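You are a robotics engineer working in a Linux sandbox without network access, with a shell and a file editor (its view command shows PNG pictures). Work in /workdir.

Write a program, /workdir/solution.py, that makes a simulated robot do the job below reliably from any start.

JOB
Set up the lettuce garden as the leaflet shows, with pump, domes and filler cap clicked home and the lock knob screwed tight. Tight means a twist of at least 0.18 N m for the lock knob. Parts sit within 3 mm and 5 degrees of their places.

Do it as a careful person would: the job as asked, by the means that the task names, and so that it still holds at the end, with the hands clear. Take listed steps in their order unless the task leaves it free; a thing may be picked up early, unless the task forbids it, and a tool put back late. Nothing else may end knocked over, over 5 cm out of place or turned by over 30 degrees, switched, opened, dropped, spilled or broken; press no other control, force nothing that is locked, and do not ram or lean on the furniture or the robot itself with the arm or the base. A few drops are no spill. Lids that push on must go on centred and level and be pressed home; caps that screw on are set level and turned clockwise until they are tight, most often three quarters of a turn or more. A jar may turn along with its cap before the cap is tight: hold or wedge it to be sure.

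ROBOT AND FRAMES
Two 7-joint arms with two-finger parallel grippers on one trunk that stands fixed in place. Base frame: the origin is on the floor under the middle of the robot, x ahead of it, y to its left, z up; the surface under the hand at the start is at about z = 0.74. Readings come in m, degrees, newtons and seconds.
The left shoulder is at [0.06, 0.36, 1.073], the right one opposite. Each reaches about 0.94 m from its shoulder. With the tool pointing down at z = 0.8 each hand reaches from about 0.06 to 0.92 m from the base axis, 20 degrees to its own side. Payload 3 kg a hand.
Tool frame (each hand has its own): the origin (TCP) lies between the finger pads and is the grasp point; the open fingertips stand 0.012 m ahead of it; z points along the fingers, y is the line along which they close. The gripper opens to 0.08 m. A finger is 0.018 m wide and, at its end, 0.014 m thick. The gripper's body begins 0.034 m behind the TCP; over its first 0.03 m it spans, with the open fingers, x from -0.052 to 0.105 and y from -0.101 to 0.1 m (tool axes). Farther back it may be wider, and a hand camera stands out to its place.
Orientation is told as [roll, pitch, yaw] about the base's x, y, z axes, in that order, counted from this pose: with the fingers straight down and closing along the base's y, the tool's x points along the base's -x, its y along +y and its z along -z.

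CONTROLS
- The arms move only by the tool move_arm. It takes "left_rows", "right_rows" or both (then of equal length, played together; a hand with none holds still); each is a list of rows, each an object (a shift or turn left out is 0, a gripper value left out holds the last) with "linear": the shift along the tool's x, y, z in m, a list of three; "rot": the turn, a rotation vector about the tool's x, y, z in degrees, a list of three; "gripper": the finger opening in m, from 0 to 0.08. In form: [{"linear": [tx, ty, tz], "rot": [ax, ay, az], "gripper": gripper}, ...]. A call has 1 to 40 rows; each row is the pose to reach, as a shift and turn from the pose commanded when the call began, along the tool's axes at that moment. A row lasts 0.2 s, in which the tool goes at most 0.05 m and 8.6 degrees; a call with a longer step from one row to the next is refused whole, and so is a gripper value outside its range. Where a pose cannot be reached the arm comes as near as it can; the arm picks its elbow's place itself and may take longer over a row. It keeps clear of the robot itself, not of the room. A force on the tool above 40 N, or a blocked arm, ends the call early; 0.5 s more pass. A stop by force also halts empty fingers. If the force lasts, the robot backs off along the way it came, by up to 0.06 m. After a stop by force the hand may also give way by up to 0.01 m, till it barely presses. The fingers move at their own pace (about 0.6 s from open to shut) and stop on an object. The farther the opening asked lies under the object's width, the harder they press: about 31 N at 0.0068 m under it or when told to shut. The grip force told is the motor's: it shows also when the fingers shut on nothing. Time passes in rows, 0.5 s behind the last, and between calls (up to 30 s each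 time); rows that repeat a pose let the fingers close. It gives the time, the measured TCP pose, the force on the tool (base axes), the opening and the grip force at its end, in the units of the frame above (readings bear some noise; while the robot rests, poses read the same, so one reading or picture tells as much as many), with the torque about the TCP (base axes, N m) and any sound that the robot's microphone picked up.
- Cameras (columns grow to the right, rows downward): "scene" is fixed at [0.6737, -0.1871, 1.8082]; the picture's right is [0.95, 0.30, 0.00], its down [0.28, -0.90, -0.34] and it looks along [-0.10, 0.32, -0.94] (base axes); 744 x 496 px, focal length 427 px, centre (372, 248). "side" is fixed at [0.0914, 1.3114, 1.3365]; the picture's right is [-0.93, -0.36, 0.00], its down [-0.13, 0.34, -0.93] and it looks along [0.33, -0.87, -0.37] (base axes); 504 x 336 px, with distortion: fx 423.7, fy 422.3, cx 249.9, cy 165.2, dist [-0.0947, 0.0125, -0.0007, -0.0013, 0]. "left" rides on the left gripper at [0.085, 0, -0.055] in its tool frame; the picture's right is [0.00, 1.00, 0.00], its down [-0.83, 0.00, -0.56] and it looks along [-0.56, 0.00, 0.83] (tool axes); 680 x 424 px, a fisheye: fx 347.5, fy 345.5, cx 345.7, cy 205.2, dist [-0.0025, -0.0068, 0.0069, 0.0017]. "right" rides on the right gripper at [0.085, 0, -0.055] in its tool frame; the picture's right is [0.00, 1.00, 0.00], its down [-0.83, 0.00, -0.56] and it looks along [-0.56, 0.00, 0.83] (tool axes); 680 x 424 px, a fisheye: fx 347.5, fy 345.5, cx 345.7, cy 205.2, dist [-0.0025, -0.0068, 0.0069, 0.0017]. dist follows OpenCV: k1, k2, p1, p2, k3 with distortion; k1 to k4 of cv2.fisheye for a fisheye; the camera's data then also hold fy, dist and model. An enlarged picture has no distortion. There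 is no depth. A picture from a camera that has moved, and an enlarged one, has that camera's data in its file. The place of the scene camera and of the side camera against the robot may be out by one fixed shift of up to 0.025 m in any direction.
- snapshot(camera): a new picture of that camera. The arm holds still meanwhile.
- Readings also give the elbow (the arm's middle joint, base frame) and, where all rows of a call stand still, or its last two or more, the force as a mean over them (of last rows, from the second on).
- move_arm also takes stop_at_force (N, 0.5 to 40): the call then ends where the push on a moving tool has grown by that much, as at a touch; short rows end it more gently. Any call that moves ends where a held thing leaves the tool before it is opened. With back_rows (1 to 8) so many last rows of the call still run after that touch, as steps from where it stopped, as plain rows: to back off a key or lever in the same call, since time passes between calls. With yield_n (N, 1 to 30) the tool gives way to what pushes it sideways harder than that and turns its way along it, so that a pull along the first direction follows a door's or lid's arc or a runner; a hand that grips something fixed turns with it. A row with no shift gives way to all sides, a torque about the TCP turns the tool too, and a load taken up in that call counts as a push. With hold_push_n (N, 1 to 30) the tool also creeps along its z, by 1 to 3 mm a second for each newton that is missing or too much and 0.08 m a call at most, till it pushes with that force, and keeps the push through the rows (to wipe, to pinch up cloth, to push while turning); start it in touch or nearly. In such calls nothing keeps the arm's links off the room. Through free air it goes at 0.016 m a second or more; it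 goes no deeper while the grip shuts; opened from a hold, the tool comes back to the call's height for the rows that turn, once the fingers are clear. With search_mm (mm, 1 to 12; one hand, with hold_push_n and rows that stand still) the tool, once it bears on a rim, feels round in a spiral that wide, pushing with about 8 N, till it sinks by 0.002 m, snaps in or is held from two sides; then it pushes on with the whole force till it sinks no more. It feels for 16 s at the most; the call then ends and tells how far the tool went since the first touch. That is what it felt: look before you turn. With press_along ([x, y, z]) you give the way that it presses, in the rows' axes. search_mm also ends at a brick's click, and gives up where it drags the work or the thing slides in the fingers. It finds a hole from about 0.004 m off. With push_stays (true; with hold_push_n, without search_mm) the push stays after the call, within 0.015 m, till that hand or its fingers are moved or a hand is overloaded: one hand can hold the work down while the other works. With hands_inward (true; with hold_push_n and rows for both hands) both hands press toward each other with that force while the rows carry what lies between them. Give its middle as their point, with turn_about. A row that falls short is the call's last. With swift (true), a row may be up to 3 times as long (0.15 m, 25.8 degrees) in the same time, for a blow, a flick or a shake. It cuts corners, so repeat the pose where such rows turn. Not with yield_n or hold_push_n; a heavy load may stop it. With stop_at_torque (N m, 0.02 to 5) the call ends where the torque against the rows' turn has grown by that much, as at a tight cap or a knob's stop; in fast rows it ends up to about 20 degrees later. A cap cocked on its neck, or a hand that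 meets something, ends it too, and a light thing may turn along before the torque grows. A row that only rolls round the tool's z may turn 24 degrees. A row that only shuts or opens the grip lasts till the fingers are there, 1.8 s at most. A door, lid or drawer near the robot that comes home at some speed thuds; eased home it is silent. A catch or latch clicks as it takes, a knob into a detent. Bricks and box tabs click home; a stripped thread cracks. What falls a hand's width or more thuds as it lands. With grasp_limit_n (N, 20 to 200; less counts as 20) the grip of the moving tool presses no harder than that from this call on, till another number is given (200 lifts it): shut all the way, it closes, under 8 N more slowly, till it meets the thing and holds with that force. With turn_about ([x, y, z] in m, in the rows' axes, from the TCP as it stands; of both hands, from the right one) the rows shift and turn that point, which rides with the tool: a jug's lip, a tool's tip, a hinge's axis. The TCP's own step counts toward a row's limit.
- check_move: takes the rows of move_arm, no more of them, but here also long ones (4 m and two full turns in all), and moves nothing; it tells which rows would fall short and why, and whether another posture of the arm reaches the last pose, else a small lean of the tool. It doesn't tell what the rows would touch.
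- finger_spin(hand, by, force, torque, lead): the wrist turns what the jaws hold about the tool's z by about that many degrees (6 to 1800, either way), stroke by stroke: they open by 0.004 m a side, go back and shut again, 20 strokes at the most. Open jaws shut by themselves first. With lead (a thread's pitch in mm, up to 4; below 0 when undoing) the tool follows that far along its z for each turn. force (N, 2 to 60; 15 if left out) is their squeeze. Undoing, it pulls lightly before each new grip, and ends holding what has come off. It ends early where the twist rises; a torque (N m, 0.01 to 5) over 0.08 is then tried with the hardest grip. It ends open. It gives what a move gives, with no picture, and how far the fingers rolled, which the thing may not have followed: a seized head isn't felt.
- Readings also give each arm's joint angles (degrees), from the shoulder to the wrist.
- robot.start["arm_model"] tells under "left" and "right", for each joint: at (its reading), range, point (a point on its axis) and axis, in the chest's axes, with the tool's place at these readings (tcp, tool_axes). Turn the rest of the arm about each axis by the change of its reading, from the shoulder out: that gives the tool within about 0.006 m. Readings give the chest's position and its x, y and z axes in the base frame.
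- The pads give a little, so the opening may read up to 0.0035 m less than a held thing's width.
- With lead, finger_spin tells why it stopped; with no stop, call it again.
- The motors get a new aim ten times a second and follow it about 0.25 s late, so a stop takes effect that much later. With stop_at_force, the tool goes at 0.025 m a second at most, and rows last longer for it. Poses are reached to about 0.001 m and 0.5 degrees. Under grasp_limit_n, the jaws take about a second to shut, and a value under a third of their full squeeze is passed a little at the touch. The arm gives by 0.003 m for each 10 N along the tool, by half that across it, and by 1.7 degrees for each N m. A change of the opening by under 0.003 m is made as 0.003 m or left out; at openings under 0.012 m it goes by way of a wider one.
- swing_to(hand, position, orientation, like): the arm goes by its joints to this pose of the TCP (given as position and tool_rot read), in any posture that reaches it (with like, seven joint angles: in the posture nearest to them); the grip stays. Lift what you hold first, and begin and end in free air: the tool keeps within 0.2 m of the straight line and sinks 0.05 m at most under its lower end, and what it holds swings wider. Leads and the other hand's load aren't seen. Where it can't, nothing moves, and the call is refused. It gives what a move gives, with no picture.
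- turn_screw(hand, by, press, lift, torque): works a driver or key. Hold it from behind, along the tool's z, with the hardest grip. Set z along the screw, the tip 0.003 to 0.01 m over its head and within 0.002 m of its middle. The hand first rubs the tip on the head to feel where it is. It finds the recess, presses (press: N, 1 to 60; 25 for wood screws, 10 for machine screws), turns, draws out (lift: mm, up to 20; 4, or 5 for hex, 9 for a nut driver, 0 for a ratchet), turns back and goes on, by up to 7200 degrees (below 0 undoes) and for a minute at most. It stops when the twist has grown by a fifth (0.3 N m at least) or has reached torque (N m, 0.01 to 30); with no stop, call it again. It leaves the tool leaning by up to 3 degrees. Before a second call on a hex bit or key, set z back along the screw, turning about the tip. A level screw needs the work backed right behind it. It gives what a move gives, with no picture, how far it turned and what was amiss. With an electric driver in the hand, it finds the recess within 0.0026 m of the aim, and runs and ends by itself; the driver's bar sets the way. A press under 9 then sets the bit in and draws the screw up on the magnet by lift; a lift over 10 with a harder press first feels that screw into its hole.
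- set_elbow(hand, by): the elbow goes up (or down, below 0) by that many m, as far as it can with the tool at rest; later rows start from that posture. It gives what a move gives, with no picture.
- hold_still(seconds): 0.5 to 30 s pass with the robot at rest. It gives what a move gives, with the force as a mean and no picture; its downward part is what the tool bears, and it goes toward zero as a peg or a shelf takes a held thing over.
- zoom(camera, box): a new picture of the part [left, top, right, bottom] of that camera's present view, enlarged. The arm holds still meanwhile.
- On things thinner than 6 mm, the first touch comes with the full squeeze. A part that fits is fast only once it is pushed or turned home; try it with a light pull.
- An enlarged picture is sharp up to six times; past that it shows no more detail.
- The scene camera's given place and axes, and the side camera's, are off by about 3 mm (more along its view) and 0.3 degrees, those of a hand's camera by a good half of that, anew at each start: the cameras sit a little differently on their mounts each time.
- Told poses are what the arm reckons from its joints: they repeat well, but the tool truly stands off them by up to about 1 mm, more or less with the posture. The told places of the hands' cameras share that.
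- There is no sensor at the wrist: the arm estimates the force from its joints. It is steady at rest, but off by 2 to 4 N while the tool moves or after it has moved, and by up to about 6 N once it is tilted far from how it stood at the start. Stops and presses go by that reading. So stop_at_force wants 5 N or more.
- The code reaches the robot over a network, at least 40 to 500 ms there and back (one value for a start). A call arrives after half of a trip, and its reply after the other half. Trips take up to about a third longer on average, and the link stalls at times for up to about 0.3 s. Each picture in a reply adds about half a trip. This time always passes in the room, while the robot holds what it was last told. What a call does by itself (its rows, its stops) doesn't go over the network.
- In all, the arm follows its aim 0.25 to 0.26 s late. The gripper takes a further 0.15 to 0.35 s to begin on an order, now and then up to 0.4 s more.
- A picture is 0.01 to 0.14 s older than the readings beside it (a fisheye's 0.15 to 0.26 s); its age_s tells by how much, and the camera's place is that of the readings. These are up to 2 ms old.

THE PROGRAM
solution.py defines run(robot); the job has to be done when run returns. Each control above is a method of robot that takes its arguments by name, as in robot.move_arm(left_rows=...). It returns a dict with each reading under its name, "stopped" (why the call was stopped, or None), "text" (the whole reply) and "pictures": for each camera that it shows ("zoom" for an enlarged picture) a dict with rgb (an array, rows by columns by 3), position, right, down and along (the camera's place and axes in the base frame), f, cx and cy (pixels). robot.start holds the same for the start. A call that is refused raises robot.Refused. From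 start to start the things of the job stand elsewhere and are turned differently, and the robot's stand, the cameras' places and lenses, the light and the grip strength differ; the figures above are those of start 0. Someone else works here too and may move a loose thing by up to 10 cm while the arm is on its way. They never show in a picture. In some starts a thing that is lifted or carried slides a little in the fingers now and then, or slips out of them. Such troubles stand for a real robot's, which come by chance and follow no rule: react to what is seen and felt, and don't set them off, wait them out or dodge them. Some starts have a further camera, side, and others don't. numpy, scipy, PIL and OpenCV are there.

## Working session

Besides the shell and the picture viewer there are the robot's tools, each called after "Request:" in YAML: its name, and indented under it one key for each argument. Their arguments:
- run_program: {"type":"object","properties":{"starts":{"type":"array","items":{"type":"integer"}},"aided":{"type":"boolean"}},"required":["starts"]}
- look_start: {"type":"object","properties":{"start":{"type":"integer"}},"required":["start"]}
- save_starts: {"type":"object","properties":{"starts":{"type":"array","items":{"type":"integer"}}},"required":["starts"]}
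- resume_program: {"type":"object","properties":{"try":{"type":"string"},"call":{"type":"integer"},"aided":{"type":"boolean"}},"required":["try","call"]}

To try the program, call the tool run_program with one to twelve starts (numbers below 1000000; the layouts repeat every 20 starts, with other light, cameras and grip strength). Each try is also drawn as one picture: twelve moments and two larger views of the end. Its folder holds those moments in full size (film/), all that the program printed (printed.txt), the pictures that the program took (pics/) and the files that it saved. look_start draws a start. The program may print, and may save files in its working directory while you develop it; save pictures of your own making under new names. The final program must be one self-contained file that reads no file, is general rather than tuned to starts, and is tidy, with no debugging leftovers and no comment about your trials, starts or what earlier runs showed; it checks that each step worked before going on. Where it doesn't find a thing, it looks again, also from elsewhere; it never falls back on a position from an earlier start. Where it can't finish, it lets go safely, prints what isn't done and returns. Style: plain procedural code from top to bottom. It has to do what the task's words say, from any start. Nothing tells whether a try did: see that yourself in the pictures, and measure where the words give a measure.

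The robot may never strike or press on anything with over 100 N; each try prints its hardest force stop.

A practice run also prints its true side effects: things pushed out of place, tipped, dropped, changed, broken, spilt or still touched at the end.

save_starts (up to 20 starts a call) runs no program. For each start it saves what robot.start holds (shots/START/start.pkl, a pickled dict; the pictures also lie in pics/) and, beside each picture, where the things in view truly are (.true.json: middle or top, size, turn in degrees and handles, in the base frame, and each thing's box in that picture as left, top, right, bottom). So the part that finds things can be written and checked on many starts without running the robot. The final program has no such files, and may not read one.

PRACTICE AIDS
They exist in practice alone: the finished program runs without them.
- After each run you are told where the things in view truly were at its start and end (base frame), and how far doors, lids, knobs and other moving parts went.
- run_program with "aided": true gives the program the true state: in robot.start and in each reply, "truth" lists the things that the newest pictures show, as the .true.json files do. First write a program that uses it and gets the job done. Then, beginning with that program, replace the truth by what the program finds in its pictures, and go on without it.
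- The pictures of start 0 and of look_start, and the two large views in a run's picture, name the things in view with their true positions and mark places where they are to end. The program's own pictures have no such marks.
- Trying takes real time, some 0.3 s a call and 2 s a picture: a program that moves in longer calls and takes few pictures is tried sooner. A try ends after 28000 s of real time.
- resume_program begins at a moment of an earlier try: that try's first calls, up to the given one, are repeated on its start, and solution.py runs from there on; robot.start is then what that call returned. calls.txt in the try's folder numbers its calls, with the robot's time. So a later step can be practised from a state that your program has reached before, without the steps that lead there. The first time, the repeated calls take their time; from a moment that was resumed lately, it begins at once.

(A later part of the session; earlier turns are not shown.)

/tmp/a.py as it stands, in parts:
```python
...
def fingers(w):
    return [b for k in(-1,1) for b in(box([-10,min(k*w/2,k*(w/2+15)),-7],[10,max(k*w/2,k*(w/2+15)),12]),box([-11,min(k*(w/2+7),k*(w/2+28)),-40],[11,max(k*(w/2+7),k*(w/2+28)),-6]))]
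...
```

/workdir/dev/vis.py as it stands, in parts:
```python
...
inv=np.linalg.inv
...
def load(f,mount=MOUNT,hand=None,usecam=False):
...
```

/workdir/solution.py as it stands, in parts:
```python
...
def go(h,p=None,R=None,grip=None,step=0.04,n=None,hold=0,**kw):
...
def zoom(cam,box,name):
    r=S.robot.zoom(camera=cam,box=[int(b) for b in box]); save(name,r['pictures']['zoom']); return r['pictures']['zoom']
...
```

View /tmp/m.png

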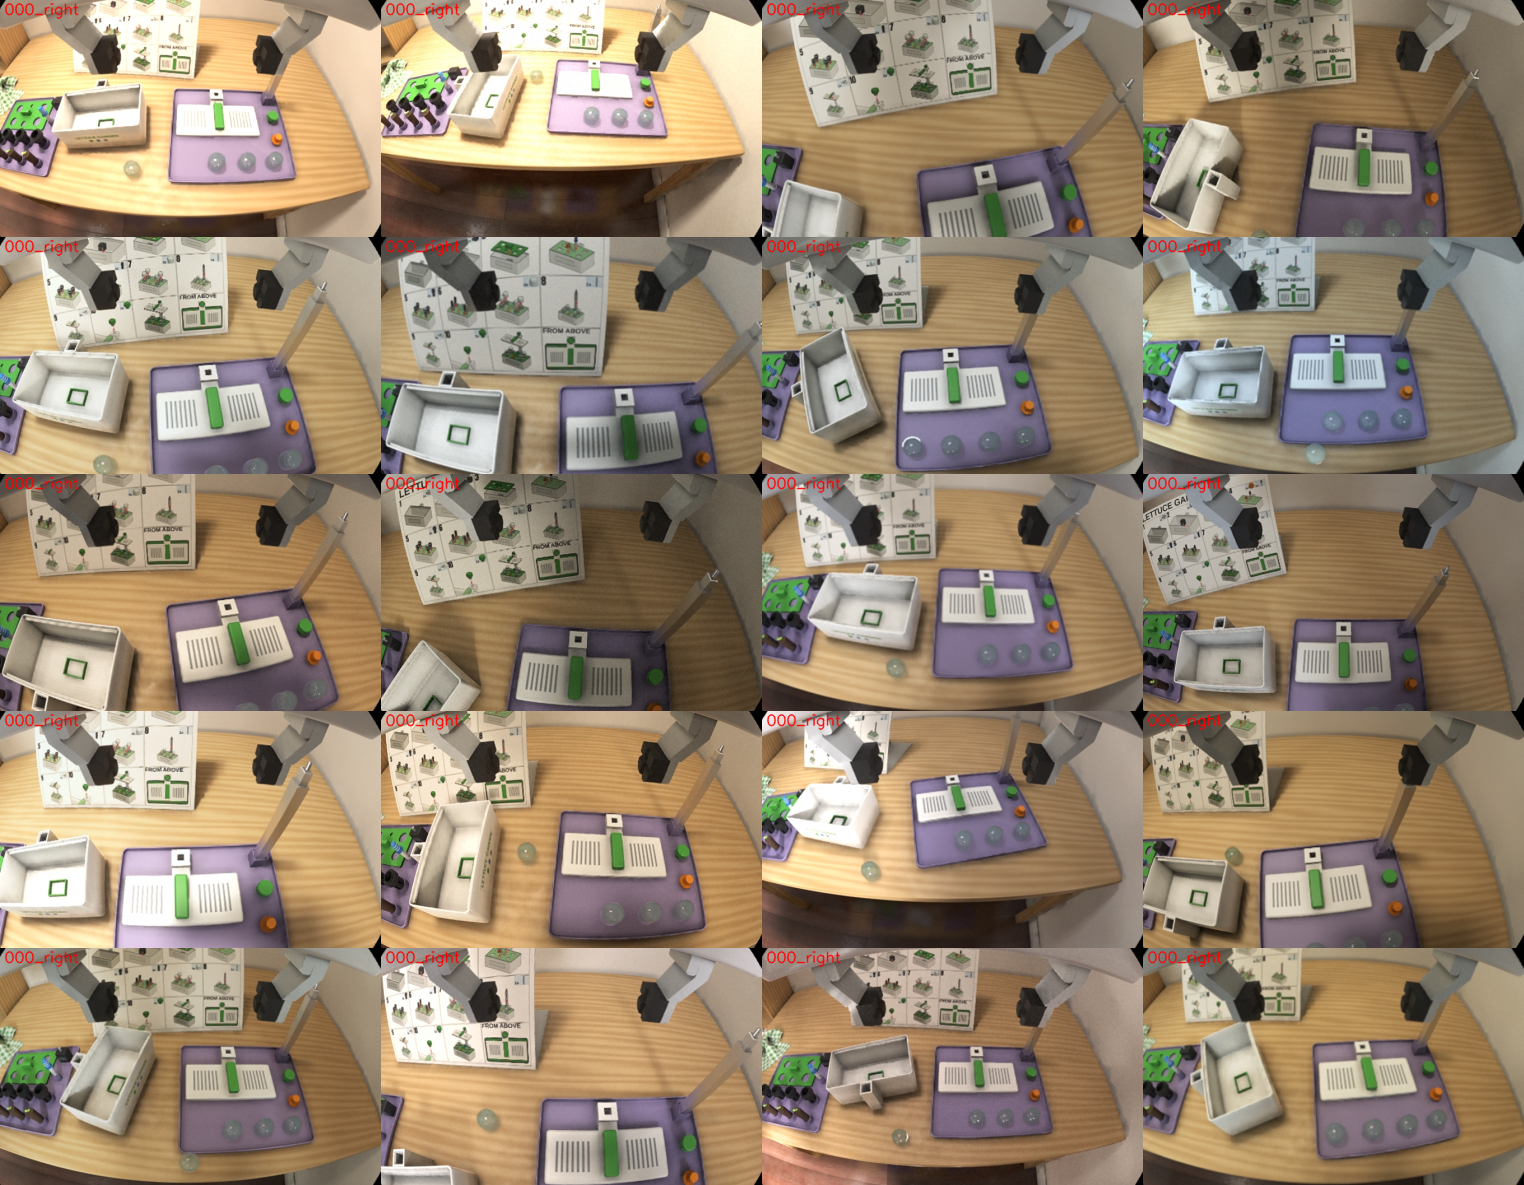

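```bash
cd /workdir; df -h . | tail -1; ls runs/010_start4/pics | head -4; mkdir -p src; 
cat > src/a_geom.py <<'E'
"""Sets up the lettuce garden, step by step as the leaflet shows.

Every part is found by fitting a wire model of it to the pictures of the hand cameras. It is then
gripped, measured again in the fingers, brought over its place, felt into it and checked.
Poses are 4 x 4 matrices in metres; the parts' own shapes are in millimetres.
"""
from types import SimpleNamespace as NS

import cv2
import numpy as np
from numpy.linalg import inv, norm
from scipy.spatial.transform import Rotation

MM = 0.001
UP = np.array([0.0, 0.0, 1.0])
TABLE = 0.740
TRAY = TABLE + 4 * MM
TOOL_DOWN = np.diag([-1.0, 1.0, -1.0])
HANDS = ("left", "right")

state = NS(robot=None, reading=None, mount={}, things=[], held={})


class Trouble(Exception):
    """A step went wrong in a way that calls for a fresh look."""


# ---------------------------------------------------------------- poses

def frame(position=(0, 0, 0), turn=np.eye(3)):
    pose = np.eye(4)
    pose[:3, :3], pose[:3, 3] = turn, position
    return pose


def spin(vector):
    return Rotation.from_rotvec(vector, degrees=True).as_matrix()


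def euler(roll, pitch, yaw):
    return Rotation.from_euler("xyz", [roll, pitch, yaw], degrees=True).as_matrix()


def upright(position, yaw=0.0):
    return frame(position, spin([0, 0, yaw]))


def offset(x=0.0, y=0.0, z=0.0, yaw=0.0):
    return upright(np.array([x, y, z]) * MM, yaw)


def raised(pose, height):
    return frame(pose[:3, 3] + UP * height, pose[:3, :3])


def nudged(pose, change):
    """The pose shifted by change[:3] mm and turned about its origin by change[3:] degrees."""
    return frame(pose[:3, 3] + np.asarray(change[:3]) * MM, spin(change[3:]) @ pose[:3, :3])


def carry(pose, points):
    return np.asarray(points) @ pose[:3, :3].T + pose[:3, 3]


def unit(vectors):
    return vectors / np.maximum(norm(vectors, axis=-1, keepdims=True), 1e-12)


def heading(vector):
    return np.degrees(np.arctan2(vector[1], vector[0]))


def wrapped(angle):
    return (angle + 180) % 360 - 180


def angle_between(a, b):
    return np.degrees(np.arccos(np.clip(unit(a) @ unit(b), -1, 1)))


def apart(a, b):
    """The level distance between two poses."""
    return norm(a[:2, 3] - b[:2, 3])

E
cat > src/d_arm.py <<'E'

# ---------------------------------------------------------------- arms

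CAMERA = frame([0.085, 0, -0.055], spin([0, -34.2, 0]) @ spin([0, 0, 90]))
WRIST_MIDDLE = {"left": -45.0, "right": 45.0}
WRIST_PLAY = 148.0
ARM_SPAN = 0.703


def command(name, **arguments):
    state.reading = getattr(state.robot, name)(**arguments)
    return state.reading


def tool(hand):
    return frame(state.reading[hand + "_position"], euler(*state.reading[hand + "_tool_rot"]) @ TOOL_DOWN)


def opening(hand):
    return state.reading[hand + "_grip_width"]


def pointing_down(position, yaw, pitch=0.0):
    return frame(position, euler(0, pitch, yaw) @ TOOL_DOWN)


def shoulder(hand):
    start = state.robot.start
    return np.array(start["chest position"]) + start["arm_model"][hand]["point"][0]


def bearing(hand, position):
    return heading(position - shoulder(hand))


def wrist_angles(hand, pose):
    """Roll, pitch and yaw of a tool pose, with the yaw unwound into the wrist's range."""
    angles = Rotation.from_matrix(pose[:3, :3] @ TOOL_DOWN).as_euler("xyz", degrees=True)
    middle = bearing(hand, pose[:3, 3]) + WRIST_MIDDLE[hand]
    angles[2] = middle + wrapped(angles[2] - middle)
    return angles


def overreach(hand, pose):
    """How far the wrist would lie beyond the arm's comfortable span."""
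    wrist = pose[:3, 3] - 0.207 * pose[:3, 2] - shoulder(hand)
    axial = wrist @ pose[:3, 2]
    return np.hypot(axial, norm(wrist - axial * pose[:3, 2]) - 0.088) - ARM_SPAN


def reachable(hand, pose):
    twist = wrist_angles(hand, pose)[2] - bearing(hand, pose[:3, 3]) - WRIST_MIDDLE[hand]
    return overreach(hand, pose) <= 0 and abs(twist) <= WRIST_PLAY


def within_reach(hand, pose):
    """The pose, drawn toward the shoulder as far as is needed to reach it."""
    inward = unit((shoulder(hand) - pose[:3, 3]) * [1, 1, 0])
    while overreach(hand, pose) > 0:
        pose = frame(pose[:3, 3] + inward * 0.004, pose[:3, :3])
    return pose


def row(start, pose):
    step = inv(start) @ pose
    return {"linear": step[:3, 3].tolist(), "rot": Rotation.from_matrix(step[:3, :3]).as_rotvec(degrees=True).tolist()}


def move(hand, goal, pace=0.04, gripper=None, **options):
    """A straight move, eased at both ends, that turns the wrist the way it can go."""
    for _ in range(4):
        start = tool(hand)
        here, there = wrist_angles(hand, start), wrist_angles(hand, goal)
        shift, turn = goal[:3, 3] - start[:3, 3], there - here
        steps = max(norm(shift) / pace, norm(turn) / 7.5, 1)
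        share = min(1, 22 / steps)
        count = int(np.ceil(steps * share))
        weights = np.r_[0.4, np.ones(count), 0.4] if count > 1 else np.ones(1)
        rows = [row(start, frame(start[:3, 3] + shift * t, euler(*(here + turn * t)) @ TOOL_DOWN))
                for t in share * np.cumsum(weights) / weights.sum()]
        if gripper is not None:
            rows[0]["gripper"] = gripper
        reply = command("move_arm", **{hand + "_rows": rows}, **options)
        if reply["stopped"] or share == 1:
            break
    return reply


def set_fingers(hand, width, **options):
    return command("move_arm", **{hand + "_rows": [{"gripper": width}]}, **options)


def look(hand, point, radius):
    """An enlarged picture from the hand's camera, showing this far round a point."""
    lens = state.robot.start["pictures"][hand]
    height, width = lens["rgb"].shape[:2]
    seen = carry(inv(tool(hand) @ CAMERA), point)
    centre = [lens["cx"], lens["cy"]] + unit(seen[:2]) * np.arctan2(norm(seen[:2]), seen[2]) * lens["f"]
    half = np.clip(np.arctan(radius / norm(seen)) * lens["f"], 45, height / 2)
    centre = np.clip(centre, half, [width - half, height - half])
    box = [int(edge) for edge in np.r_[centre - half, centre + half]]
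    picture = state.robot.zoom(camera=hand, box=box)["pictures"]["zoom"]
    axes = Rotation.from_matrix(np.array([picture["right"], picture["down"], picture["along"]]).T).as_matrix()
    pose = frame(tool(hand)[:3, 3], axes @ CAMERA[:3, :3].T)
    return NS(hand=hand, tool=pose, camera=pose @ state.mount.get(hand, CAMERA), opening=opening(hand),
              rgb=picture["rgb"], f=picture["f"], centre=np.array([picture["cx"], picture["cy"]]))


def settle():
    command("hold_still", seconds=0.6)


def viewpoint(hand, point, distance, yaw, pitch=0.0):
    """The tool pose from which the camera sees a point clear of the fingers."""
    turn = euler(0, pitch, yaw) @ TOOL_DOWN
    sight = turn @ np.array([-0.4, 0, 0.917])
    return within_reach(hand, frame(point - sight * distance - turn @ CAMERA[:3, 3], turn))

E
cat > dev/hook.py <<'E'

import pickle as _pk, time as _tm
_look = look
_dev = NS(n=0, tag='', save=True)
def look(hand, point, radius):
    v = _look(hand, point, radius); _dev.n += 1; v.name = f'v{_dev.n:03d}_{_dev.tag}'
    if _dev.save:
        cv2.imwrite(v.name + '.jpg', v.rgb[..., ::-1], [cv2.IMWRITE_JPEG_QUALITY, 97, cv2.IMWRITE_JPEG_SAMPLING_FACTOR, cv2.IMWRITE_JPEG_SAMPLING_FACTOR_444])
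        _pk.dump({k: x for k, x in vars(v).items() if k != 'rgb'}, open(v.name + '.pkl', 'wb'))
    return v
def brief(hand, r=None):
    r = r or state.reading
    h = hand
    return f"t={r['time_s']} p={r[h+'_position']} rot={r[h+'_tool_rot']} F={r[h+'_wrist_force']} M={r[h+'_moment']} w={r[h+'_grip_width']} g={r[h+'_grip_force']} stop={r['stopped']} | "+" / ".join(l for l in r['text'].split('\n') if not l.startswith(('left_','right_','chest','time_s')))
np.set_printoptions(precision=4, suppress=True, linewidth=200)
E
cat > dev/m_survey.py <<'E'
def run(robot):
    state.robot, state.reading = robot, robot.start
    _pk.dump(robot.start.get('truth'), open('truth.pkl', 'wb'))
    PARK = {'left': [0.36, 0.56, 1.15], 'right': [0.36, -0.56, 1.15]}
    for h in HANDS:
        move(h, raised(tool(h), 1.15 - tool(h)[2, 3]))
    for h in HANDS:
        move(h, pointing_down(PARK[h], 0))
    for h, ys in (('left', (0.42, 0.14)), ('right', (-0.33, -0.08))):
        for x, y in ((0.48, ys[0]), (0.70, ys[0]), (0.70, ys[1]), (0.48, ys[1])):
            P = np.array([x, y, TABLE])
            move(h, viewpoint(h, P, 0.52, 0, 14)); settle(); _dev.tag = 'survey'
            look(h, P, 0.21); print(brief(h))
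        move(h, pointing_down(PARK[h], 0))
    if abs(robot.start['left_position'][0]-0.4146) < 0.002:
        Q = np.array([0.55, -0.02, 1.2])
        move('left', viewpoint('left', Q + [0, 0, 0.05], 0.33, -50, -62))
        for yaw in (-50, -5, 40, 85, 130):
            move('right', pointing_down(Q, yaw), gripper=0.04); settle(); _dev.tag = 'gripper'
            look('left', Q + [0, 0, 0.07], 0.15); _pk.dump(tool('right'), open(f'rt{_dev.n}.pkl', 'wb')); print(brief('right'))
E
cat src/a_geom.py src/d_arm.py dev/hook.py dev/m_survey.py > solution.py
python3 - <<'E'
import sys; sys.path.insert(0,'/workdir/dev')
exec(open('/workdir/solution.py').read())
import vis
print(CAMERA-vis.MOUNT)
import pickle; s=pickle.load(open('/workdir/shots/0/start.pkl','rb')); print(list(s))
E
```

```text
/dev/vda        252G  2.3G   79G   3% /
000_left.json
000_left.png
000_right.json
000_right.png
[[ 0.  0. -0.  0.]
 [ 0.  0.  0.  0.]
 [ 0. -0. -0.  0.]
 [ 0.  0.  0.  0.]]
['stopped', 'text', 'time_s', 'left_position', 'left_tool_rot', 'left_wrist_force', 'left_moment', 'left_grip_width', 'left_grip_force', 'left_joint angles', 'left_elbow', 'right_position', 'right_tool_rot', 'right_wrist_force', 'right_moment', 'right_grip_width', 'right_grip_force', 'right_joint angles', 'right_elbow', 'chest position', 'chest axes', 'pictures', 'arm_model']
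```

Request:
run_program:
  starts: [0,1,6,9,13,14,15,19]
  aided: true

```text
start 0: the program ran to its end; ended at 66 s after 46 calls; force stops 2, the hardest at 40 N; side effects: none; picture: runs/011_start0/film.png
truly, at the start (base frame, m): garden base middle [0.588, 0.155, 0.782], turned -84.0 degrees; grow deck middle [0.612, 0.465, 0.757], turned -90.0 degrees; water gauge middle [0.575, 0.325, 0.785], turned -90.0 degrees; grow basket middle [0.512, 0.537, 0.771], turned -90.0 degrees; seed plug middle [0.453, 0.537, 0.774], turned -90.0 degrees; grow basket middle [0.512, 0.469, 0.771], turned -90.0 degrees; seed plug middle [0.453, 0.469, 0.774], turned -90.0 degrees; grow basket middle [0.512, 0.401, 0.771], turned -90.0 degrees; seed plug middle [0.453, 0.401, 0.774], turned -90.0 degrees; grow basket middle [0.512, 0.333, 0.771], turned -90.0 degrees; seed plug middle [0.453, 0.333, 0.774], turned -90.0 degrees; lamp post middle [0.655, -0.269, 0.859], turned -91.0 degrees; lamp hood middle [0.611, -0.126, 0.757], turned -91.0 degrees; water pump middle [0.64, 0.325, 0.768], turned -90.0 degrees; grow dome middle [0.457, 0.064, 0.758], turned -30.0 degrees; grow dome middle [0.475, -0.112, 0.762], turned -91.0 degrees
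truly, at the end (base frame, m): garden base middle [0.588, 0.155, 0.782], turned -84.0 degrees; grow deck middle [0.612, 0.465, 0.757], turned -90.0 degrees; water gauge middle [0.575, 0.325, 0.785], turned -90.0 degrees; grow basket middle [0.512, 0.537, 0.771], turned -90.0 degrees; seed plug middle [0.453, 0.537, 0.774], turned -90.0 degrees; grow basket middle [0.512, 0.469, 0.771], turned -90.0 degrees; seed plug middle [0.453, 0.469, 0.774], turned -90.0 degrees; grow basket middle [0.512, 0.401, 0.771], turned -90.0 degrees; seed plug middle [0.453, 0.401, 0.774], turned -90.0 degrees; grow basket middle [0.512, 0.333, 0.771], turned -90.0 degrees; seed plug middle [0.453, 0.333, 0.774], turned -90.0 degrees; lamp post middle [0.655, -0.269, 0.859], turned -91.0 degrees; lamp hood middle [0.611, -0.126, 0.757], turned -91.0 degrees; water pump middle [0.64, 0.325, 0.768], turned -90.0 degrees; grow dome middle [0.457, 0.064, 0.758], turned -30.0 degrees; grow dome middle [0.475, -0.112, 0.762], turned -91.0 degrees
t=11.9 p=[0.4619, 0.4198, 1.179] rot=[-0.2, 14.1, 0.0] F=[3.6, -1.8, -0.3] M=[0.3, 0.31, 0.0] w=0.0801 g=0.0 stop=None | stops so far: 1, the hardest at 40 N
t=15.4 p=[0.6829, 0.4201, 1.1793] rot=[-0.2, 14.1, 0.0] F=[0.0, -2.1, -1.1] M=[0.19, 0.06, 0.04] w=0.0801 g=0.1 stop=None | stops so far: 1, the hardest at 40 N
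t=19.2 p=[0.6789, 0.141, 1.1779] rot=[0.4, 13.8, 0.2] F=[0.3, -0.9, 0.2] M=[0.16, 0.11, 0.01] w=0.0801 g=0.0 stop=None | stops so far: 1, the hardest at 40 N
t=22.7 p=[0.4626, 0.1413, 1.179] rot=[0.2, 14.1, -0.3] F=[1.5, -0.9, 0.0] M=[0.13, 0.21, 0.0] w=0.0801 g=0.1 stop=None | stops so far: 1, the hardest at 40 N
t=29.3 p=[0.4624, -0.33, 1.1795] rot=[0.1, 13.8, 0.1] F=[1.3, 0.3, -1.6] M=[-0.27, -0.27, 0.1] w=0.0801 g=0.1 stop=None | stops so far: 1, the hardest at 40 N
t=32.8 p=[0.6824, -0.3295, 1.1786] rot=[0.0, 13.9, 0.1] F=[0.9, 2.4, 0.5] M=[-0.6, 0.06, 0.13] w=0.0801 g=0.0 stop=None | stops so far: 1, the hardest at 40 N
t=36.6 p=[0.6609, -0.0904, 1.1788] rot=[0.0, 13.9, 0.1] F=[2.2, 0.3, 0.2] M=[-0.17, 0.02, -0.04] w=0.0801 g=0.1 stop=None | stops so far: 1, the hardest at 40 N
t=39.9 p=[0.4636, -0.0796, 1.1797] rot=[0.0, 14.1, 0.0] F=[2.5, 0.8, -0.8] M=[-0.15, 0.15, 0.15] w=0.0801 g=0.1 stop=None | stops so far: 1, the hardest at 40 N
t=51.6 p=[0.5514, -0.0208, 1.2013] rot=[-0.2, 0.2, -50.0] F=[0.5, 0.2, -2.3] M=[-0.25, -0.25, -0.07] w=0.0399 g=0.2 stop=None | stops so far: 2, the hardest at 40 N
t=55.4 p=[0.5504, -0.0203, 1.1995] rot=[0.2, 0.1, -5.5] F=[-0.2, -0.4, -2.0] M=[-0.15, -0.17, -0.01] w=0.0399 g=0.0 stop=None | stops so far: 2, the hardest at 40 N
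t=59.1 p=[0.55, -0.0199, 1.2002] rot=[0.0, -0.1, 40.2] F=[-0.3, 1.1, -0.7] M=[-0.22, -0.16, 0.08] w=0.0399 g=0.0 stop=None | stops so far: 2, the hardest at 40 N
t=62.7 p=[0.5499, -0.0198, 1.2003] rot=[-0.3, 0.2, 85.1] F=[0.3, 1.0, -0.7] M=[-0.39, -0.13, 0.32] w=0.0399 g=0.1 stop=None | stops so far: 2, the hardest at 40 N
t=66.2 p=[0.5501, -0.0206, 1.1994] rot=[-0.2, 0.2, 129.8] F=[0.5, 0.7, -0.3] M=[-0.08, -0.12, 0.19] w=0.0399 g=0.1 stop=None | stops so far: 2, the hardest at 40 N

start 1: the program ran to its end; ended at 43 s after 30 calls; force stops 2, the hardest at 48 N; side effects: none; picture: runs/011_start1/film.png
truly, at the start (base frame, m): garden base middle [0.641, 0.155, 0.782], turned -7.0 degrees; grow deck middle [0.717, 0.445, 0.757], turned -87.0 degrees; water gauge middle [0.688, 0.303, 0.785], turned -87.0 degrees; grow basket middle [0.613, 0.511, 0.771], turned -87.0 degrees; seed plug middle [0.554, 0.508, 0.774], turned -87.0 degrees; grow basket middle [0.617, 0.443, 0.771], turned -87.0 degrees; seed plug middle [0.558, 0.44, 0.774], turned -87.0 degrees; grow basket middle [0.621, 0.376, 0.771], turned -87.0 degrees; seed plug middle [0.562, 0.372, 0.774], turned -87.0 degrees; grow basket middle [0.625, 0.308, 0.771], turned -87.0 degrees; seed plug middle [0.566, 0.304, 0.774], turned -87.0 degrees; lamp post middle [0.755, -0.273, 0.859], turned -93.0 degrees; lamp hood middle [0.717, -0.129, 0.757], turned -93.0 degrees; water pump middle [0.753, 0.307, 0.768], turned -87.0 degrees; grow dome middle [0.719, 0.031, 0.758], turned -104.0 degrees; grow dome middle [0.581, -0.109, 0.762], turned -93.0 degrees
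truly, at the end (base frame, m): garden base middle [0.641, 0.155, 0.782], turned -7.0 degrees; grow deck middle [0.717, 0.445, 0.757], turned -87.0 degrees; water gauge middle [0.688, 0.303, 0.785], turned -87.0 degrees; grow basket middle [0.613, 0.511, 0.771], turned -87.0 degrees; seed plug middle [0.554, 0.508, 0.774], turned -87.0 degrees; grow basket middle [0.617, 0.443, 0.771], turned -87.0 degrees; seed plug middle [0.558, 0.44, 0.774], turned -87.0 degrees; grow basket middle [0.621, 0.376, 0.771], turned -87.0 degrees; seed plug middle [0.562, 0.372, 0.774], turned -87.0 degrees; grow basket middle [0.625, 0.308, 0.771], turned -87.0 degrees; seed plug middle [0.566, 0.304, 0.774], turned -87.0 degrees; lamp post middle [0.755, -0.273, 0.859], turned -93.0 degrees; lamp hood middle [0.717, -0.129, 0.757], turned -93.0 degrees; water pump middle [0.753, 0.307, 0.768], turned -87.0 degrees; grow dome middle [0.719, 0.031, 0.758], turned -104.0 degrees; grow dome middle [0.581, -0.109, 0.762], turned -93.0 degrees
t=12.0 p=[0.4624, 0.4199, 1.1793] rot=[-0.1, 14.1, -0.1] F=[-0.6, 0.2, -1.6] M=[-0.02, -0.03, -0.24] w=0.08 g=0.0 stop=None | stops so far: 1, the hardest at 40 N
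t=15.4 p=[0.683, 0.4206, 1.1794] rot=[-0.1, 14.1, -0.1] F=[0.6, 0.6, -0.7] M=[-0.01, 0.01, 0.11] w=0.08 g=0.0 stop=None | stops so far: 1, the hardest at 40 N
t=19.2 p=[0.6829, 0.1402, 1.1779] rot=[0.2, 13.9, 0.2] F=[0.6, 0.4, -1.8] M=[-0.08, -0.04, -0.09] w=0.08 g=0.1 stop=None | stops so far: 1, the hardest at 40 N
t=22.7 p=[0.4632, 0.14, 1.1789] rot=[0.2, 13.9, 0.2] F=[0.7, 0.2, -3.2] M=[0.05, 0.08, -0.02] w=0.08 g=0.1 stop=None | stops so far: 1, the hardest at 40 N
t=29.1 p=[0.4621, -0.3306, 1.1786] rot=[0.0, 14.0, 0.0] F=[0.8, -2.2, -0.3] M=[0.07, -0.02, -0.23] w=0.08 g=0.0 stop=None | stops so far: 1, the hardest at 40 N
t=32.5 p=[0.6829, -0.3297, 1.1786] rot=[0.0, 14.0, 0.0] F=[0.4, -1.1, -3.2] M=[0.09, 0.04, -0.16] w=0.08 g=0.2 stop=None | stops so far: 1, the hardest at 40 N
t=36.1 p=[0.6607, -0.0899, 1.1787] rot=[0.0, 14.0, 0.0] F=[-0.3, -2.8, -2.1] M=[0.35, -0.12, -0.11] w=0.08 g=0.0 stop=None | stops so far: 1, the hardest at 40 N
t=39.4 p=[0.463, -0.08, 1.1791] rot=[0.1, 14.0, 0.0] F=[-0.7, 0.3, -1.3] M=[0.03, -0.11, -0.05] w=0.08 g=0.1 stop=None | stops so far: 1, the hardest at 40 N

start 6: the program ran to its end; ended at 51 s after 30 calls; force stops 0; side effects: none; picture: runs/011_start6/film.png
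truly, at the start (base frame, m): garden base middle [0.559, 0.04, 0.782], turned 31.0 degrees; grow deck middle [0.612, 0.365, 0.757], turned -90.0 degrees; water gauge middle [0.575, 0.225, 0.785], turned -90.0 degrees; grow basket middle [0.512, 0.437, 0.771], turned -90.0 degrees; seed plug middle [0.453, 0.437, 0.774], turned -90.0 degrees; grow basket middle [0.512, 0.369, 0.771], turned -90.0 degrees; seed plug middle [0.453, 0.369, 0.774], turned -90.0 degrees; grow basket middle [0.512, 0.301, 0.771], turned -90.0 degrees; seed plug middle [0.453, 0.301, 0.774], turned -90.0 degrees; grow basket middle [0.512, 0.233, 0.771], turned -90.0 degrees; seed plug middle [0.453, 0.233, 0.774], turned -90.0 degrees; lamp post middle [0.656, -0.35, 0.859], turned -86.0 degrees; lamp hood middle [0.6, -0.211, 0.757], turned -86.0 degrees; water pump middle [0.64, 0.225, 0.768], turned -90.0 degrees; grow dome middle [0.458, -0.143, 0.762], turned -86.0 degrees; grow dome middle [0.463, -0.209, 0.762], turned -86.0 degrees
truly, at the end (base frame, m): garden base middle [0.559, 0.04, 0.782], turned 31.0 degrees; grow deck middle [0.612, 0.365, 0.757], turned -90.0 degrees; water gauge middle [0.575, 0.225, 0.785], turned -90.0 degrees; grow basket middle [0.512, 0.437, 0.771], turned -90.0 degrees; seed plug middle [0.453, 0.437, 0.774], turned -90.0 degrees; grow basket middle [0.512, 0.369, 0.771], turned -90.0 degrees; seed plug middle [0.453, 0.369, 0.774], turned -90.0 degrees; grow basket middle [0.512, 0.301, 0.771], turned -90.0 degrees; seed plug middle [0.453, 0.301, 0.774], turned -90.0 degrees; grow basket middle [0.512, 0.233, 0.771], turned -90.0 degrees; seed plug middle [0.453, 0.233, 0.774], turned -90.0 degrees; lamp post middle [0.656, -0.35, 0.859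], turned -86.0 degrees; lamp hood middle [0.6, -0.211, 0.757], turned -86.0 degrees; water pump middle [0.64, 0.225, 0.768], turned -90.0 degrees; grow dome middle [0.458, -0.143, 0.762], turned -86.0 degrees; grow dome middle [0.463, -0.209, 0.762], turned -86.0 degrees
t=13.1 p=[0.4627, 0.4196, 1.1788] rot=[0.0, 13.9, 0.1] F=[-1.0, 0.8, -0.7] M=[-0.07, 0.03, 0.07] w=0.0801 g=0.0 stop=None | 
t=17.4 p=[0.6824, 0.4199, 1.1792] rot=[0.0, 13.9, 0.1] F=[-0.5, -0.1, -0.1] M=[0.03, -0.03, 0.2] w=0.0801 g=0.0 stop=None | 
t=21.8 p=[0.682, 0.1401, 1.1789] rot=[0.0, 13.9, 0.0] F=[-1.9, 1.2, -0.3] M=[-0.07, -0.17, 0.09] w=0.0801 g=0.0 stop=None | 
t=26.1 p=[0.4634, 0.1404, 1.1807] rot=[0.0, 14.1, 0.1] F=[-0.1, 0.6, -0.3] M=[0.16, 0.09, 0.14] w=0.0801 g=0.0 stop=None | 
t=34.1 p=[0.4631, -0.3299, 1.179] rot=[0.0, 13.9, -0.2] F=[-1.6, -0.7, -1.6] M=[0.09, -0.24, -0.15] w=0.0801 g=0.0 stop=None | 
t=38.3 p=[0.6824, -0.3296, 1.1784] rot=[0.0, 14.1, 0.1] F=[-1.4, 0.6, -0.4] M=[-0.03, -0.31, -0.1] w=0.0801 g=0.1 stop=None | 
t=42.8 p=[0.6608, -0.0903, 1.1795] rot=[0.0, 14.1, 0.1] F=[-1.3, 0.7, -0.6] M=[-0.01, -0.23, -0.13] w=0.0801 g=0.0 stop=None | 
t=46.9 p=[0.4623, -0.0796, 1.1784] rot=[0.0, 14.0, 0.1] F=[-1.5, 0.2, -0.1] M=[0.22, -0.13, -0.07] w=0.0801 g=0.2 stop=None |

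start 9: the program ran to its end; ended at 46 s after 30 calls; force stops 0; side effects: none; picture: runs/011_start9/film.png
truly, at the start (base frame, m): garden base middle [0.517, 0.092, 0.782], turned 150.0 degrees; grow deck middle [0.616, 0.408, 0.757], turned -92.0 degrees; water gauge middle [0.575, 0.269, 0.785], turned -92.0 degrees; grow basket middle [0.518, 0.483, 0.771], turned -92.0 degrees; seed plug middle [0.459, 0.485, 0.774], turned -92.0 degrees; grow basket middle [0.516, 0.415, 0.771], turned -92.0 degrees; seed plug middle [0.457, 0.417, 0.774], turned -92.0 degrees; grow basket middle [0.514, 0.347, 0.771], turned -92.0 degrees; seed plug middle [0.455, 0.349, 0.774], turned -92.0 degrees; grow basket middle [0.512, 0.279, 0.771], turned -92.0 degrees; seed plug middle [0.453, 0.281, 0.774], turned -92.0 degrees; lamp post middle [0.669, -0.315, 0.859], turned -94.0 degrees; lamp hood middle [0.633, -0.17, 0.757], turned -94.0 degrees; water pump middle [0.64, 0.267, 0.768], turned -92.0 degrees; grow dome middle [0.523, -0.073, 0.762], turned -49.0 degrees; grow dome middle [0.497, -0.148, 0.762], turned -94.0 degrees
truly, at the end (base frame, m): garden base middle [0.517, 0.092, 0.782], turned 150.0 degrees; grow deck middle [0.616, 0.408, 0.757], turned -92.0 degrees; water gauge middle [0.575, 0.269, 0.785], turned -92.0 degrees; grow basket middle [0.518, 0.483, 0.771], turned -92.0 degrees; seed plug middle [0.459, 0.485, 0.774], turned -92.0 degrees; grow basket middle [0.516, 0.415, 0.771], turned -92.0 degrees; seed plug middle [0.457, 0.417, 0.774], turned -92.0 degrees; grow basket middle [0.514, 0.347, 0.771], turned -92.0 degrees; seed plug middle [0.455, 0.349, 0.774], turned -92.0 degrees; grow basket middle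 [0.512, 0.279, 0.771], turned -92.0 degrees; seed plug middle [0.453, 0.281, 0.774], turned -92.0 degrees; lamp post middle [0.669, -0.315, 0.859], turned -94.0 degrees; lamp hood middle [0.633, -0.17, 0.757], turned -94.0 degrees; water pump middle [0.64, 0.267, 0.768], turned -92.0 degrees; grow dome middle [0.523, -0.073, 0.762], turned -49.0 degrees; grow dome middle [0.497, -0.148, 0.762], turned -94.0 degrees
t=12.9 p=[0.4621, 0.4198, 1.1794] rot=[0.2, 14.1, 0.1] F=[-1.5, 1.3, -1.3] M=[-0.23, -0.13, 0.09] w=0.0801 g=0.1 stop=None | 
t=16.5 p=[0.6823, 0.42, 1.1799] rot=[-0.2, 14.0, 0.0] F=[-3.1, 1.6, -0.2] M=[-0.22, -0.43, 0.09] w=0.0801 g=0.1 stop=None | 
t=20.5 p=[0.6829, 0.1403, 1.1788] rot=[-0.2, 14.0, -0.1] F=[-1.6, 2.1, 0.1] M=[-0.19, -0.17, 0.03] w=0.0801 g=0.0 stop=None | 
t=24.8 p=[0.4633, 0.1394, 1.1782] rot=[0.2, 14.1, 0.1] F=[-1.7, 1.3, -0.2] M=[-0.16, -0.2, 0.07] w=0.0801 g=0.1 stop=None | 
t=31.7 p=[0.4677, -0.3435, 1.188] rot=[1.2, 13.2, -1.8] F=[-0.4, 0.5, 0.5] M=[-0.07, -0.06, 0.08] w=0.0801 g=0.1 stop=None | 
t=35.3 p=[0.6829, -0.3303, 1.1795] rot=[0.2, 14.0, -0.1] F=[-0.8, 1.3, -0.3] M=[-0.09, -0.1, 0.03] w=0.0801 g=0.1 stop=None | 
t=39.1 p=[0.6601, -0.0897, 1.1791] rot=[0.1, 13.9, 0.2] F=[-1.9, 1.2, -0.1] M=[-0.19, -0.19, -0.04] w=0.0801 g=0.1 stop=None | 
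t=42.4 p=[0.4625, -0.0801, 1.1787] rot=[0.1, 13.9, 0.2] F=[-0.7, 2.0, 0.5] M=[-0.14, -0.14, 0.01] w=0.0801 g=0.0 stop=None |

start 13: the program ran to its end; ended at 45 s after 30 calls; force stops 0; side effects: none; picture: runs/011_start13/film.png
truly, at the start (base frame, m): garden base middle [0.57, 0.023, 0.782], turned 3.0 degrees; grow deck middle [0.613, 0.307, 0.757], turned -91.0 degrees; water gauge middle [0.575, 0.168, 0.785], turned -91.0 degrees; grow basket middle [0.514, 0.38, 0.771], turned -91.0 degrees; seed plug middle [0.455, 0.381, 0.774], turned -91.0 degrees; grow basket middle [0.513, 0.312, 0.771], turned -91.0 degrees; seed plug middle [0.454, 0.313, 0.774], turned -91.0 degrees; grow basket middle [0.513, 0.244, 0.771], turned -91.0 degrees; seed plug middle [0.454, 0.245, 0.774], turned -91.0 degrees; grow basket middle [0.512, 0.176, 0.771], turned -91.0 degrees; seed plug middle [0.453, 0.177, 0.774], turned -91.0 degrees; lamp post middle [0.663, -0.426, 0.859], turned -94.0 degrees; lamp hood middle [0.625, -0.281, 0.757], turned -94.0 degrees; water pump middle [0.64, 0.167, 0.768], turned -91.0 degrees; grow dome middle [0.603, -0.114, 0.758], turned -65.0 degrees; grow dome middle [0.49, -0.261, 0.762], turned -94.0 degrees
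truly, at the end (base frame, m): garden base middle [0.57, 0.023, 0.782], turned 3.0 degrees; grow deck middle [0.613, 0.307, 0.757], turned -91.0 degrees; water gauge middle [0.575, 0.168, 0.785], turned -91.0 degrees; grow basket middle [0.514, 0.38, 0.771], turned -91.0 degrees; seed plug middle [0.455, 0.381, 0.774], turned -91.0 degrees; grow basket middle [0.513, 0.312, 0.771], turned -91.0 degrees; seed plug middle [0.454, 0.313, 0.774], turned -91.0 degrees; grow basket middle [0.513, 0.244, 0.771], turned -91.0 degrees; seed plug middle [0.454, 0.245, 0.774], turned -91.0 degrees; grow basket middle [0.512, 0.176, 0.771], turned -91.0 degrees; seed plug middle [0.453, 0.177, 0.774], turned -91.0 degrees; lamp post middle [0.663, -0.426, 0.859], turned -94.0 degrees; lamp hood middle [0.625, -0.281, 0.757], turned -94.0 degrees; water pump middle [0.64, 0.167, 0.768], turned -91.0 degrees; grow dome middle [0.603, -0.114, 0.758], turned -65.0 degrees; grow dome middle [0.49, -0.261, 0.762], turned -94.0 degrees
t=12.2 p=[0.4621, 0.4198, 1.1791] rot=[0.1, 13.9, 0.1] F=[-0.9, 0.3, 1.0] M=[-0.08, 0.06, 0.05] w=0.08 g=0.0 stop=None | 
t=15.6 p=[0.6831, 0.4193, 1.1777] rot=[0.1, 14.0, 0.0] F=[0.2, -0.5, 1.1] M=[-0.08, 0.01, 0.16] w=0.08 g=0.1 stop=None | 
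t=20.0 p=[0.6822, 0.1403, 1.1796] rot=[0.1, 14.1, 0.0] F=[-0.3, 0.5, 0.5] M=[-0.15, 0.13, 0.07] w=0.08 g=0.0 stop=None | 
t=24.2 p=[0.4639, 0.1405, 1.1789] rot=[0.1, 14.1, 0.1] F=[0.0, -1.1, 0.4] M=[0.02, -0.01, 0.15] w=0.08 g=0.0 stop=None | 
t=31.0 p=[0.463, -0.33, 1.1791] rot=[0.0, 14.0, -0.1] F=[-0.3, -1.1, 0.5] M=[0.2, 0.07, -0.05] w=0.08 g=0.1 stop=None | 
t=34.6 p=[0.6825, -0.3296, 1.179] rot=[0.0, 14.0, 0.0] F=[-0.1, -1.2, 0.6] M=[0.06, -0.05, -0.06] w=0.08 g=0.0 stop=None | 
t=38.2 p=[0.6604, -0.0901, 1.1795] rot=[0.0, 14.0, 0.0] F=[0.2, -0.4, 0.3] M=[0.04, -0.01, 0.0] w=0.08 g=0.0 stop=None | 
t=41.5 p=[0.4626, -0.0808, 1.1786] rot=[0.0, 14.0, 0.0] F=[0.3, 1.0, 0.2] M=[0.02, 0.22, -0.15] w=0.08 g=0.1 stop=None |

start 14: the program ran to its end; ended at 50 s after 30 calls; force stops 0; side effects: none; picture: runs/011_start14/film.png
truly, at the start (base frame, m): garden base middle [0.707, 0.1, 0.782], turned -99.0 degrees; grow deck middle [0.762, 0.415, 0.757], turned -90.0 degrees; water gauge middle [0.725, 0.275, 0.785], turned -90.0 degrees; grow basket middle [0.662, 0.487, 0.771], turned -90.0 degrees; seed plug middle [0.603, 0.487, 0.774], turned -90.0 degrees; grow basket middle [0.662, 0.419, 0.771], turned -90.0 degrees; seed plug middle [0.603, 0.419, 0.774], turned -90.0 degrees; grow basket middle [0.662, 0.351, 0.771], turned -90.0 degrees; seed plug middle [0.603, 0.351, 0.774], turned -90.0 degrees; grow basket middle [0.662, 0.283, 0.771], turned -90.0 degrees; seed plug middle [0.603, 0.283, 0.774], turned -90.0 degrees; lamp post middle [0.84, -0.329, 0.859], turned -80.0 degrees; lamp hood middle [0.769, -0.197, 0.757], turned -80.0 degrees; water pump middle [0.79, 0.275, 0.768], turned -90.0 degrees; grow dome middle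 [0.561, -0.025, 0.758], turned 46.0 degrees; grow dome middle [0.633, -0.209, 0.762], turned -80.0 degrees
truly, at the end (base frame, m): garden base middle [0.707, 0.1, 0.782], turned -99.0 degrees; grow deck middle [0.762, 0.415, 0.757], turned -90.0 degrees; water gauge middle [0.725, 0.275, 0.785], turned -90.0 degrees; grow basket middle [0.662, 0.487, 0.771], turned -90.0 degrees; seed plug middle [0.603, 0.487, 0.774], turned -90.0 degrees; grow basket middle [0.662, 0.419, 0.771], turned -90.0 degrees; seed plug middle [0.603, 0.419, 0.774], turned -90.0 degrees; grow basket middle [0.662, 0.351, 0.771], turned -90.0 degrees; seed plug middle [0.603, 0.351, 0.774], turned -90.0 degrees; grow basket middle [0.662, 0.283, 0.771], turned -90.0 degrees; seed plug middle [0.603, 0.283, 0.774], turned -90.0 degrees; lamp post middle [0.84, -0.329, 0.859], turned -80.0 degrees; lamp hood middle [0.769, -0.197, 0.757], turned -80.0 degrees; water pump middle [0.79, 0.275, 0.768], turned -90.0 degrees; grow dome middle [0.561, -0.025, 0.758], turned 46.0 degrees; grow dome middle [0.633, -0.209, 0.762], turned -80.0 degrees
t=13.3 p=[0.4629, 0.4193, 1.1796] rot=[0.3, 14.0, 0.1] F=[1.6, -0.5, -0.3] M=[0.2, 0.26, -0.04] w=0.0801 g=0.1 stop=None | 
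t=17.9 p=[0.6818, 0.4194, 1.1794] rot=[-0.2, 13.8, 0.1] F=[-0.1, 0.3, 1.1] M=[0.22, 0.02, -0.14] w=0.0801 g=0.0 stop=None | 
t=22.1 p=[0.6821, 0.1405, 1.1801] rot=[-0.4, 14.0, -0.3] F=[0.6, 0.1, 0.6] M=[0.15, 0.21, 0.05] w=0.0801 g=0.1 stop=None | 
t=26.7 p=[0.4628, 0.1391, 1.1791] rot=[0.2, 14.1, -0.2] F=[0.3, 0.2, 1.2] M=[0.12, 0.16, 0.0] w=0.0801 g=0.0 stop=None | 
t=34.1 p=[0.4665, -0.3424, 1.1879] rot=[1.5, 13.1, -1.0] F=[-0.4, -2.0, -0.3] M=[0.16, -0.04, -0.05] w=0.0801 g=0.0 stop=None | 
t=38.0 p=[0.6826, -0.3306, 1.1783] rot=[-0.1, 14.3, 0.1] F=[-0.1, 1.3, -0.9] M=[-0.13, -0.11, -0.11] w=0.0801 g=0.1 stop=None | 
t=42.0 p=[0.6615, -0.0896, 1.1784] rot=[0.0, 13.8, -0.1] F=[0.4, -1.2, 0.0] M=[0.23, -0.1, -0.07] w=0.0801 g=0.1 stop=None | 
t=45.6 p=[0.4626, -0.08, 1.1799] rot=[0.0, 13.8, -0.2] F=[1.0, -0.7, 1.3] M=[0.17, 0.04, -0.07] w=0.0801 g=0.1 stop=None |

start 15: the program ran to its end; ended at 51 s after 30 calls; force stops 0; side effects: none; picture: runs/011_start15/film.png
truly, at the start (base frame, m): garden base middle [0.56, 0.038, 0.782], turned 91.0 degrees; grow deck middle [0.652, 0.354, 0.757], turned -88.0 degrees; water gauge middle [0.621, 0.212, 0.785], turned -88.0 degrees; grow basket middle [0.549, 0.422, 0.771], turned -88.0 degrees; seed plug middle [0.49, 0.419, 0.774], turned -88.0 degrees; grow basket middle [0.552, 0.354, 0.771], turned -88.0 degrees; seed plug middle [0.493, 0.351, 0.774], turned -88.0 degrees; grow basket middle [0.555, 0.286, 0.771], turned -88.0 degrees; seed plug middle [0.496, 0.283, 0.774], turned -88.0 degrees; grow basket middle [0.558, 0.218, 0.771], turned -88.0 degrees; seed plug middle [0.499, 0.215, 0.774], turned -88.0 degrees; lamp post middle [0.696, -0.352, 0.859], turned -83.0 degrees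; lamp hood middle [0.632, -0.217, 0.757], turned -83.0 degrees; water pump middle [0.686, 0.215, 0.768], turned -88.0 degrees; grow dome middle [0.68, -0.034, 0.758], turned 123.0 degrees; grow dome middle [0.495, -0.223, 0.762], turned -83.0 degrees
truly, at the end (base frame, m): garden base middle [0.56, 0.038, 0.782], turned 91.0 degrees; grow deck middle [0.652, 0.354, 0.757], turned -88.0 degrees; water gauge middle [0.621, 0.212, 0.785], turned -88.0 degrees; grow basket middle [0.549, 0.422, 0.771], turned -88.0 degrees; seed plug middle [0.49, 0.419, 0.774], turned -88.0 degrees; grow basket middle [0.552, 0.354, 0.771], turned -88.0 degrees; seed plug middle [0.493, 0.351, 0.774], turned -88.0 degrees; grow basket middle [0.555, 0.286, 0.771], turned -88.0 degrees; seed plug middle [0.496, 0.283, 0.774], turned -88.0 degrees; grow basket middle [0.558, 0.218, 0.771], turned -88.0 degrees; seed plug middle [0.499, 0.215, 0.774], turned -88.0 degrees; lamp post middle [0.696, -0.352, 0.859], turned -83.0 degrees; lamp hood middle [0.632, -0.217, 0.757], turned -83.0 degrees; water pump middle [0.686, 0.215, 0.768], turned -88.0 degrees; grow dome middle [0.68, -0.034, 0.758], turned 123.0 degrees; grow dome middle [0.495, -0.223, 0.762], turned -83.0 degrees
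t=13.1 p=[0.4622, 0.4193, 1.1781] rot=[0.0, 14.1, -0.4] F=[0.2, -1.2, 0.6] M=[-0.1, 0.09, 0.01] w=0.0801 g=0.1 stop=None | 
t=17.3 p=[0.6827, 0.421, 1.1798] rot=[0.0, 14.2, 0.1] F=[0.2, -0.9, 0.0] M=[-0.11, 0.03, -0.02] w=0.0801 g=0.0 stop=None | 
t=21.9 p=[0.6833, 0.1399, 1.1789] rot=[0.4, 13.7, 0.3] F=[-0.7, 0.1, -0.9] M=[-0.14, 0.0, -0.01] w=0.0801 g=0.1 stop=None | 
t=26.2 p=[0.4627, 0.1402, 1.1791] rot=[-0.4, 14.1, -0.2] F=[-0.1, -0.6, 0.8] M=[-0.06, 0.0, 0.07] w=0.0801 g=0.0 stop=None | 
t=34.0 p=[0.4634, -0.3302, 1.1792] rot=[0.2, 13.9, -0.1] F=[0.3, -0.7, 0.7] M=[0.06, 0.09, 0.03] w=0.0801 g=0.1 stop=None | 
t=38.2 p=[0.682, -0.3302, 1.1789] rot=[-0.1, 14.4, -0.1] F=[-1.3, -0.3, 1.0] M=[-0.01, -0.1, -0.1] w=0.0801 g=0.1 stop=None | 
t=42.7 p=[0.6607, -0.0897, 1.1783] rot=[0.0, 13.8, 0.2] F=[-0.7, 0.2, 0.6] M=[-0.04, 0.16, -0.09] w=0.0801 g=0.1 stop=None | 
t=46.7 p=[0.4627, -0.08, 1.1784] rot=[0.0, 13.8, 0.2] F=[0.4, 0.5, 0.0] M=[-0.05, 0.22, -0.11] w=0.0801 g=0.0 stop=None |

start 19: the program ran to its end; ended at 51 s after 30 calls; force stops 0; side effects: none; picture: runs/011_start19/film.png
truly, at the start (base frame, m): garden base middle [0.703, -0.006, 0.782], turned 27.0 degrees; grow deck middle [0.762, 0.315, 0.757], turned -90.0 degrees; water gauge middle [0.725, 0.175, 0.785], turned -90.0 degrees; grow basket middle [0.662, 0.387, 0.771], turned -90.0 degrees; seed plug middle [0.603, 0.387, 0.774], turned -90.0 degrees; grow basket middle [0.662, 0.319, 0.771], turned -90.0 degrees; seed plug middle [0.603, 0.319, 0.774], turned -90.0 degrees; grow basket middle [0.662, 0.251, 0.771], turned -90.0 degrees; seed plug middle [0.603, 0.251, 0.774], turned -90.0 degrees; grow basket middle [0.662, 0.183, 0.771], turned -90.0 degrees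; seed plug middle [0.603, 0.183, 0.774], turned -90.0 degrees; lamp post middle [0.801, -0.421, 0.859], turned -86.0 degrees; lamp hood middle [0.744, -0.283, 0.757], turned -86.0 degrees; water pump middle [0.79, 0.175, 0.768], turned -90.0 degrees; grow dome middle [0.602, -0.216, 0.762], turned -86.0 degrees; grow dome middle [0.607, -0.282, 0.762], turned -86.0 degrees
truly, at the end (base frame, m): garden base middle [0.703, -0.006, 0.782], turned 27.0 degrees; grow deck middle [0.762, 0.315, 0.757], turned -90.0 degrees; water gauge middle [0.725, 0.175, 0.785], turned -90.0 degrees; grow basket middle [0.662, 0.387, 0.771], turned -90.0 degrees; seed plug middle [0.603, 0.387, 0.774], turned -90.0 degrees; grow basket middle [0.662, 0.319, 0.771], turned -90.0 degrees; seed plug middle [0.603, 0.319, 0.774], turned -90.0 degrees; grow basket middle [0.662, 0.251, 0.771], turned -90.0 degrees; seed plug middle [0.603, 0.251, 0.774], turned -90.0 degrees; grow basket middle [0.662, 0.183, 0.771], turned -90.0 degrees; seed plug middle [0.603, 0.183, 0.774], turned -90.0 degrees; lamp post middle [0.801, -0.421, 0.859], turned -86.0 degrees; lamp hood middle [0.744, -0.283, 0.757], turned -86.0 degrees; water pump middle [0.79, 0.175, 0.768], turned -90.0 degrees; grow dome middle [0.602, -0.216, 0.762], turned -86.0 degrees; grow dome middle [0.607, -0.282, 0.762], turned -86.0 degrees
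t=13.2 p=[0.4624, 0.4199, 1.1789] rot=[-0.2, 14.1, 0.0] F=[0.1, -0.7, -0.7] M=[0.19, -0.29, -0.11] w=0.08 g=0.0 stop=None | 
t=17.3 p=[0.6829, 0.4202, 1.1797] rot=[0.4, 13.9, 0.1] F=[-0.8, -2.1, 0.3] M=[0.31, -0.26, -0.23] w=0.08 g=0.0 stop=None | 
t=21.7 p=[0.6824, 0.1398, 1.1802] rot=[-0.2, 14.2, 0.0] F=[0.3, -1.1, 0.4] M=[0.22, -0.12, -0.28] w=0.08 g=0.1 stop=None | 
t=25.6 p=[0.4625, 0.1406, 1.1781] rot=[0.0, 13.6, -0.3] F=[1.5, -1.3, 0.5] M=[0.24, -0.21, -0.21] w=0.08 g=0.0 stop=None | 
t=33.1 p=[0.4633, -0.3299, 1.1799] rot=[-0.2, 14.1, -0.2] F=[0.9, -0.1, 1.4] M=[0.11, -0.06, 0.16] w=0.08 g=0.1 stop=None | 
t=37.0 p=[0.6823, -0.3299, 1.1794] rot=[0.0, 13.8, -0.1] F=[0.2, -0.2, 1.4] M=[0.02, -0.01, 0.16] w=0.08 g=0.1 stop=None | 
t=41.9 p=[0.6606, -0.0908, 1.1795] rot=[0.1, 13.8, 0.2] F=[0.4, -1.4, 1.0] M=[0.21, -0.16, 0.08] w=0.08 g=0.0 stop=None | 
t=46.4 p=[0.463, -0.0787, 1.1802] rot=[0.0, 14.0, 0.2] F=[1.3, 0.5, 0.9] M=[-0.04, 0.07, 0.13] w=0.08 g=0.1 stop=None |
```

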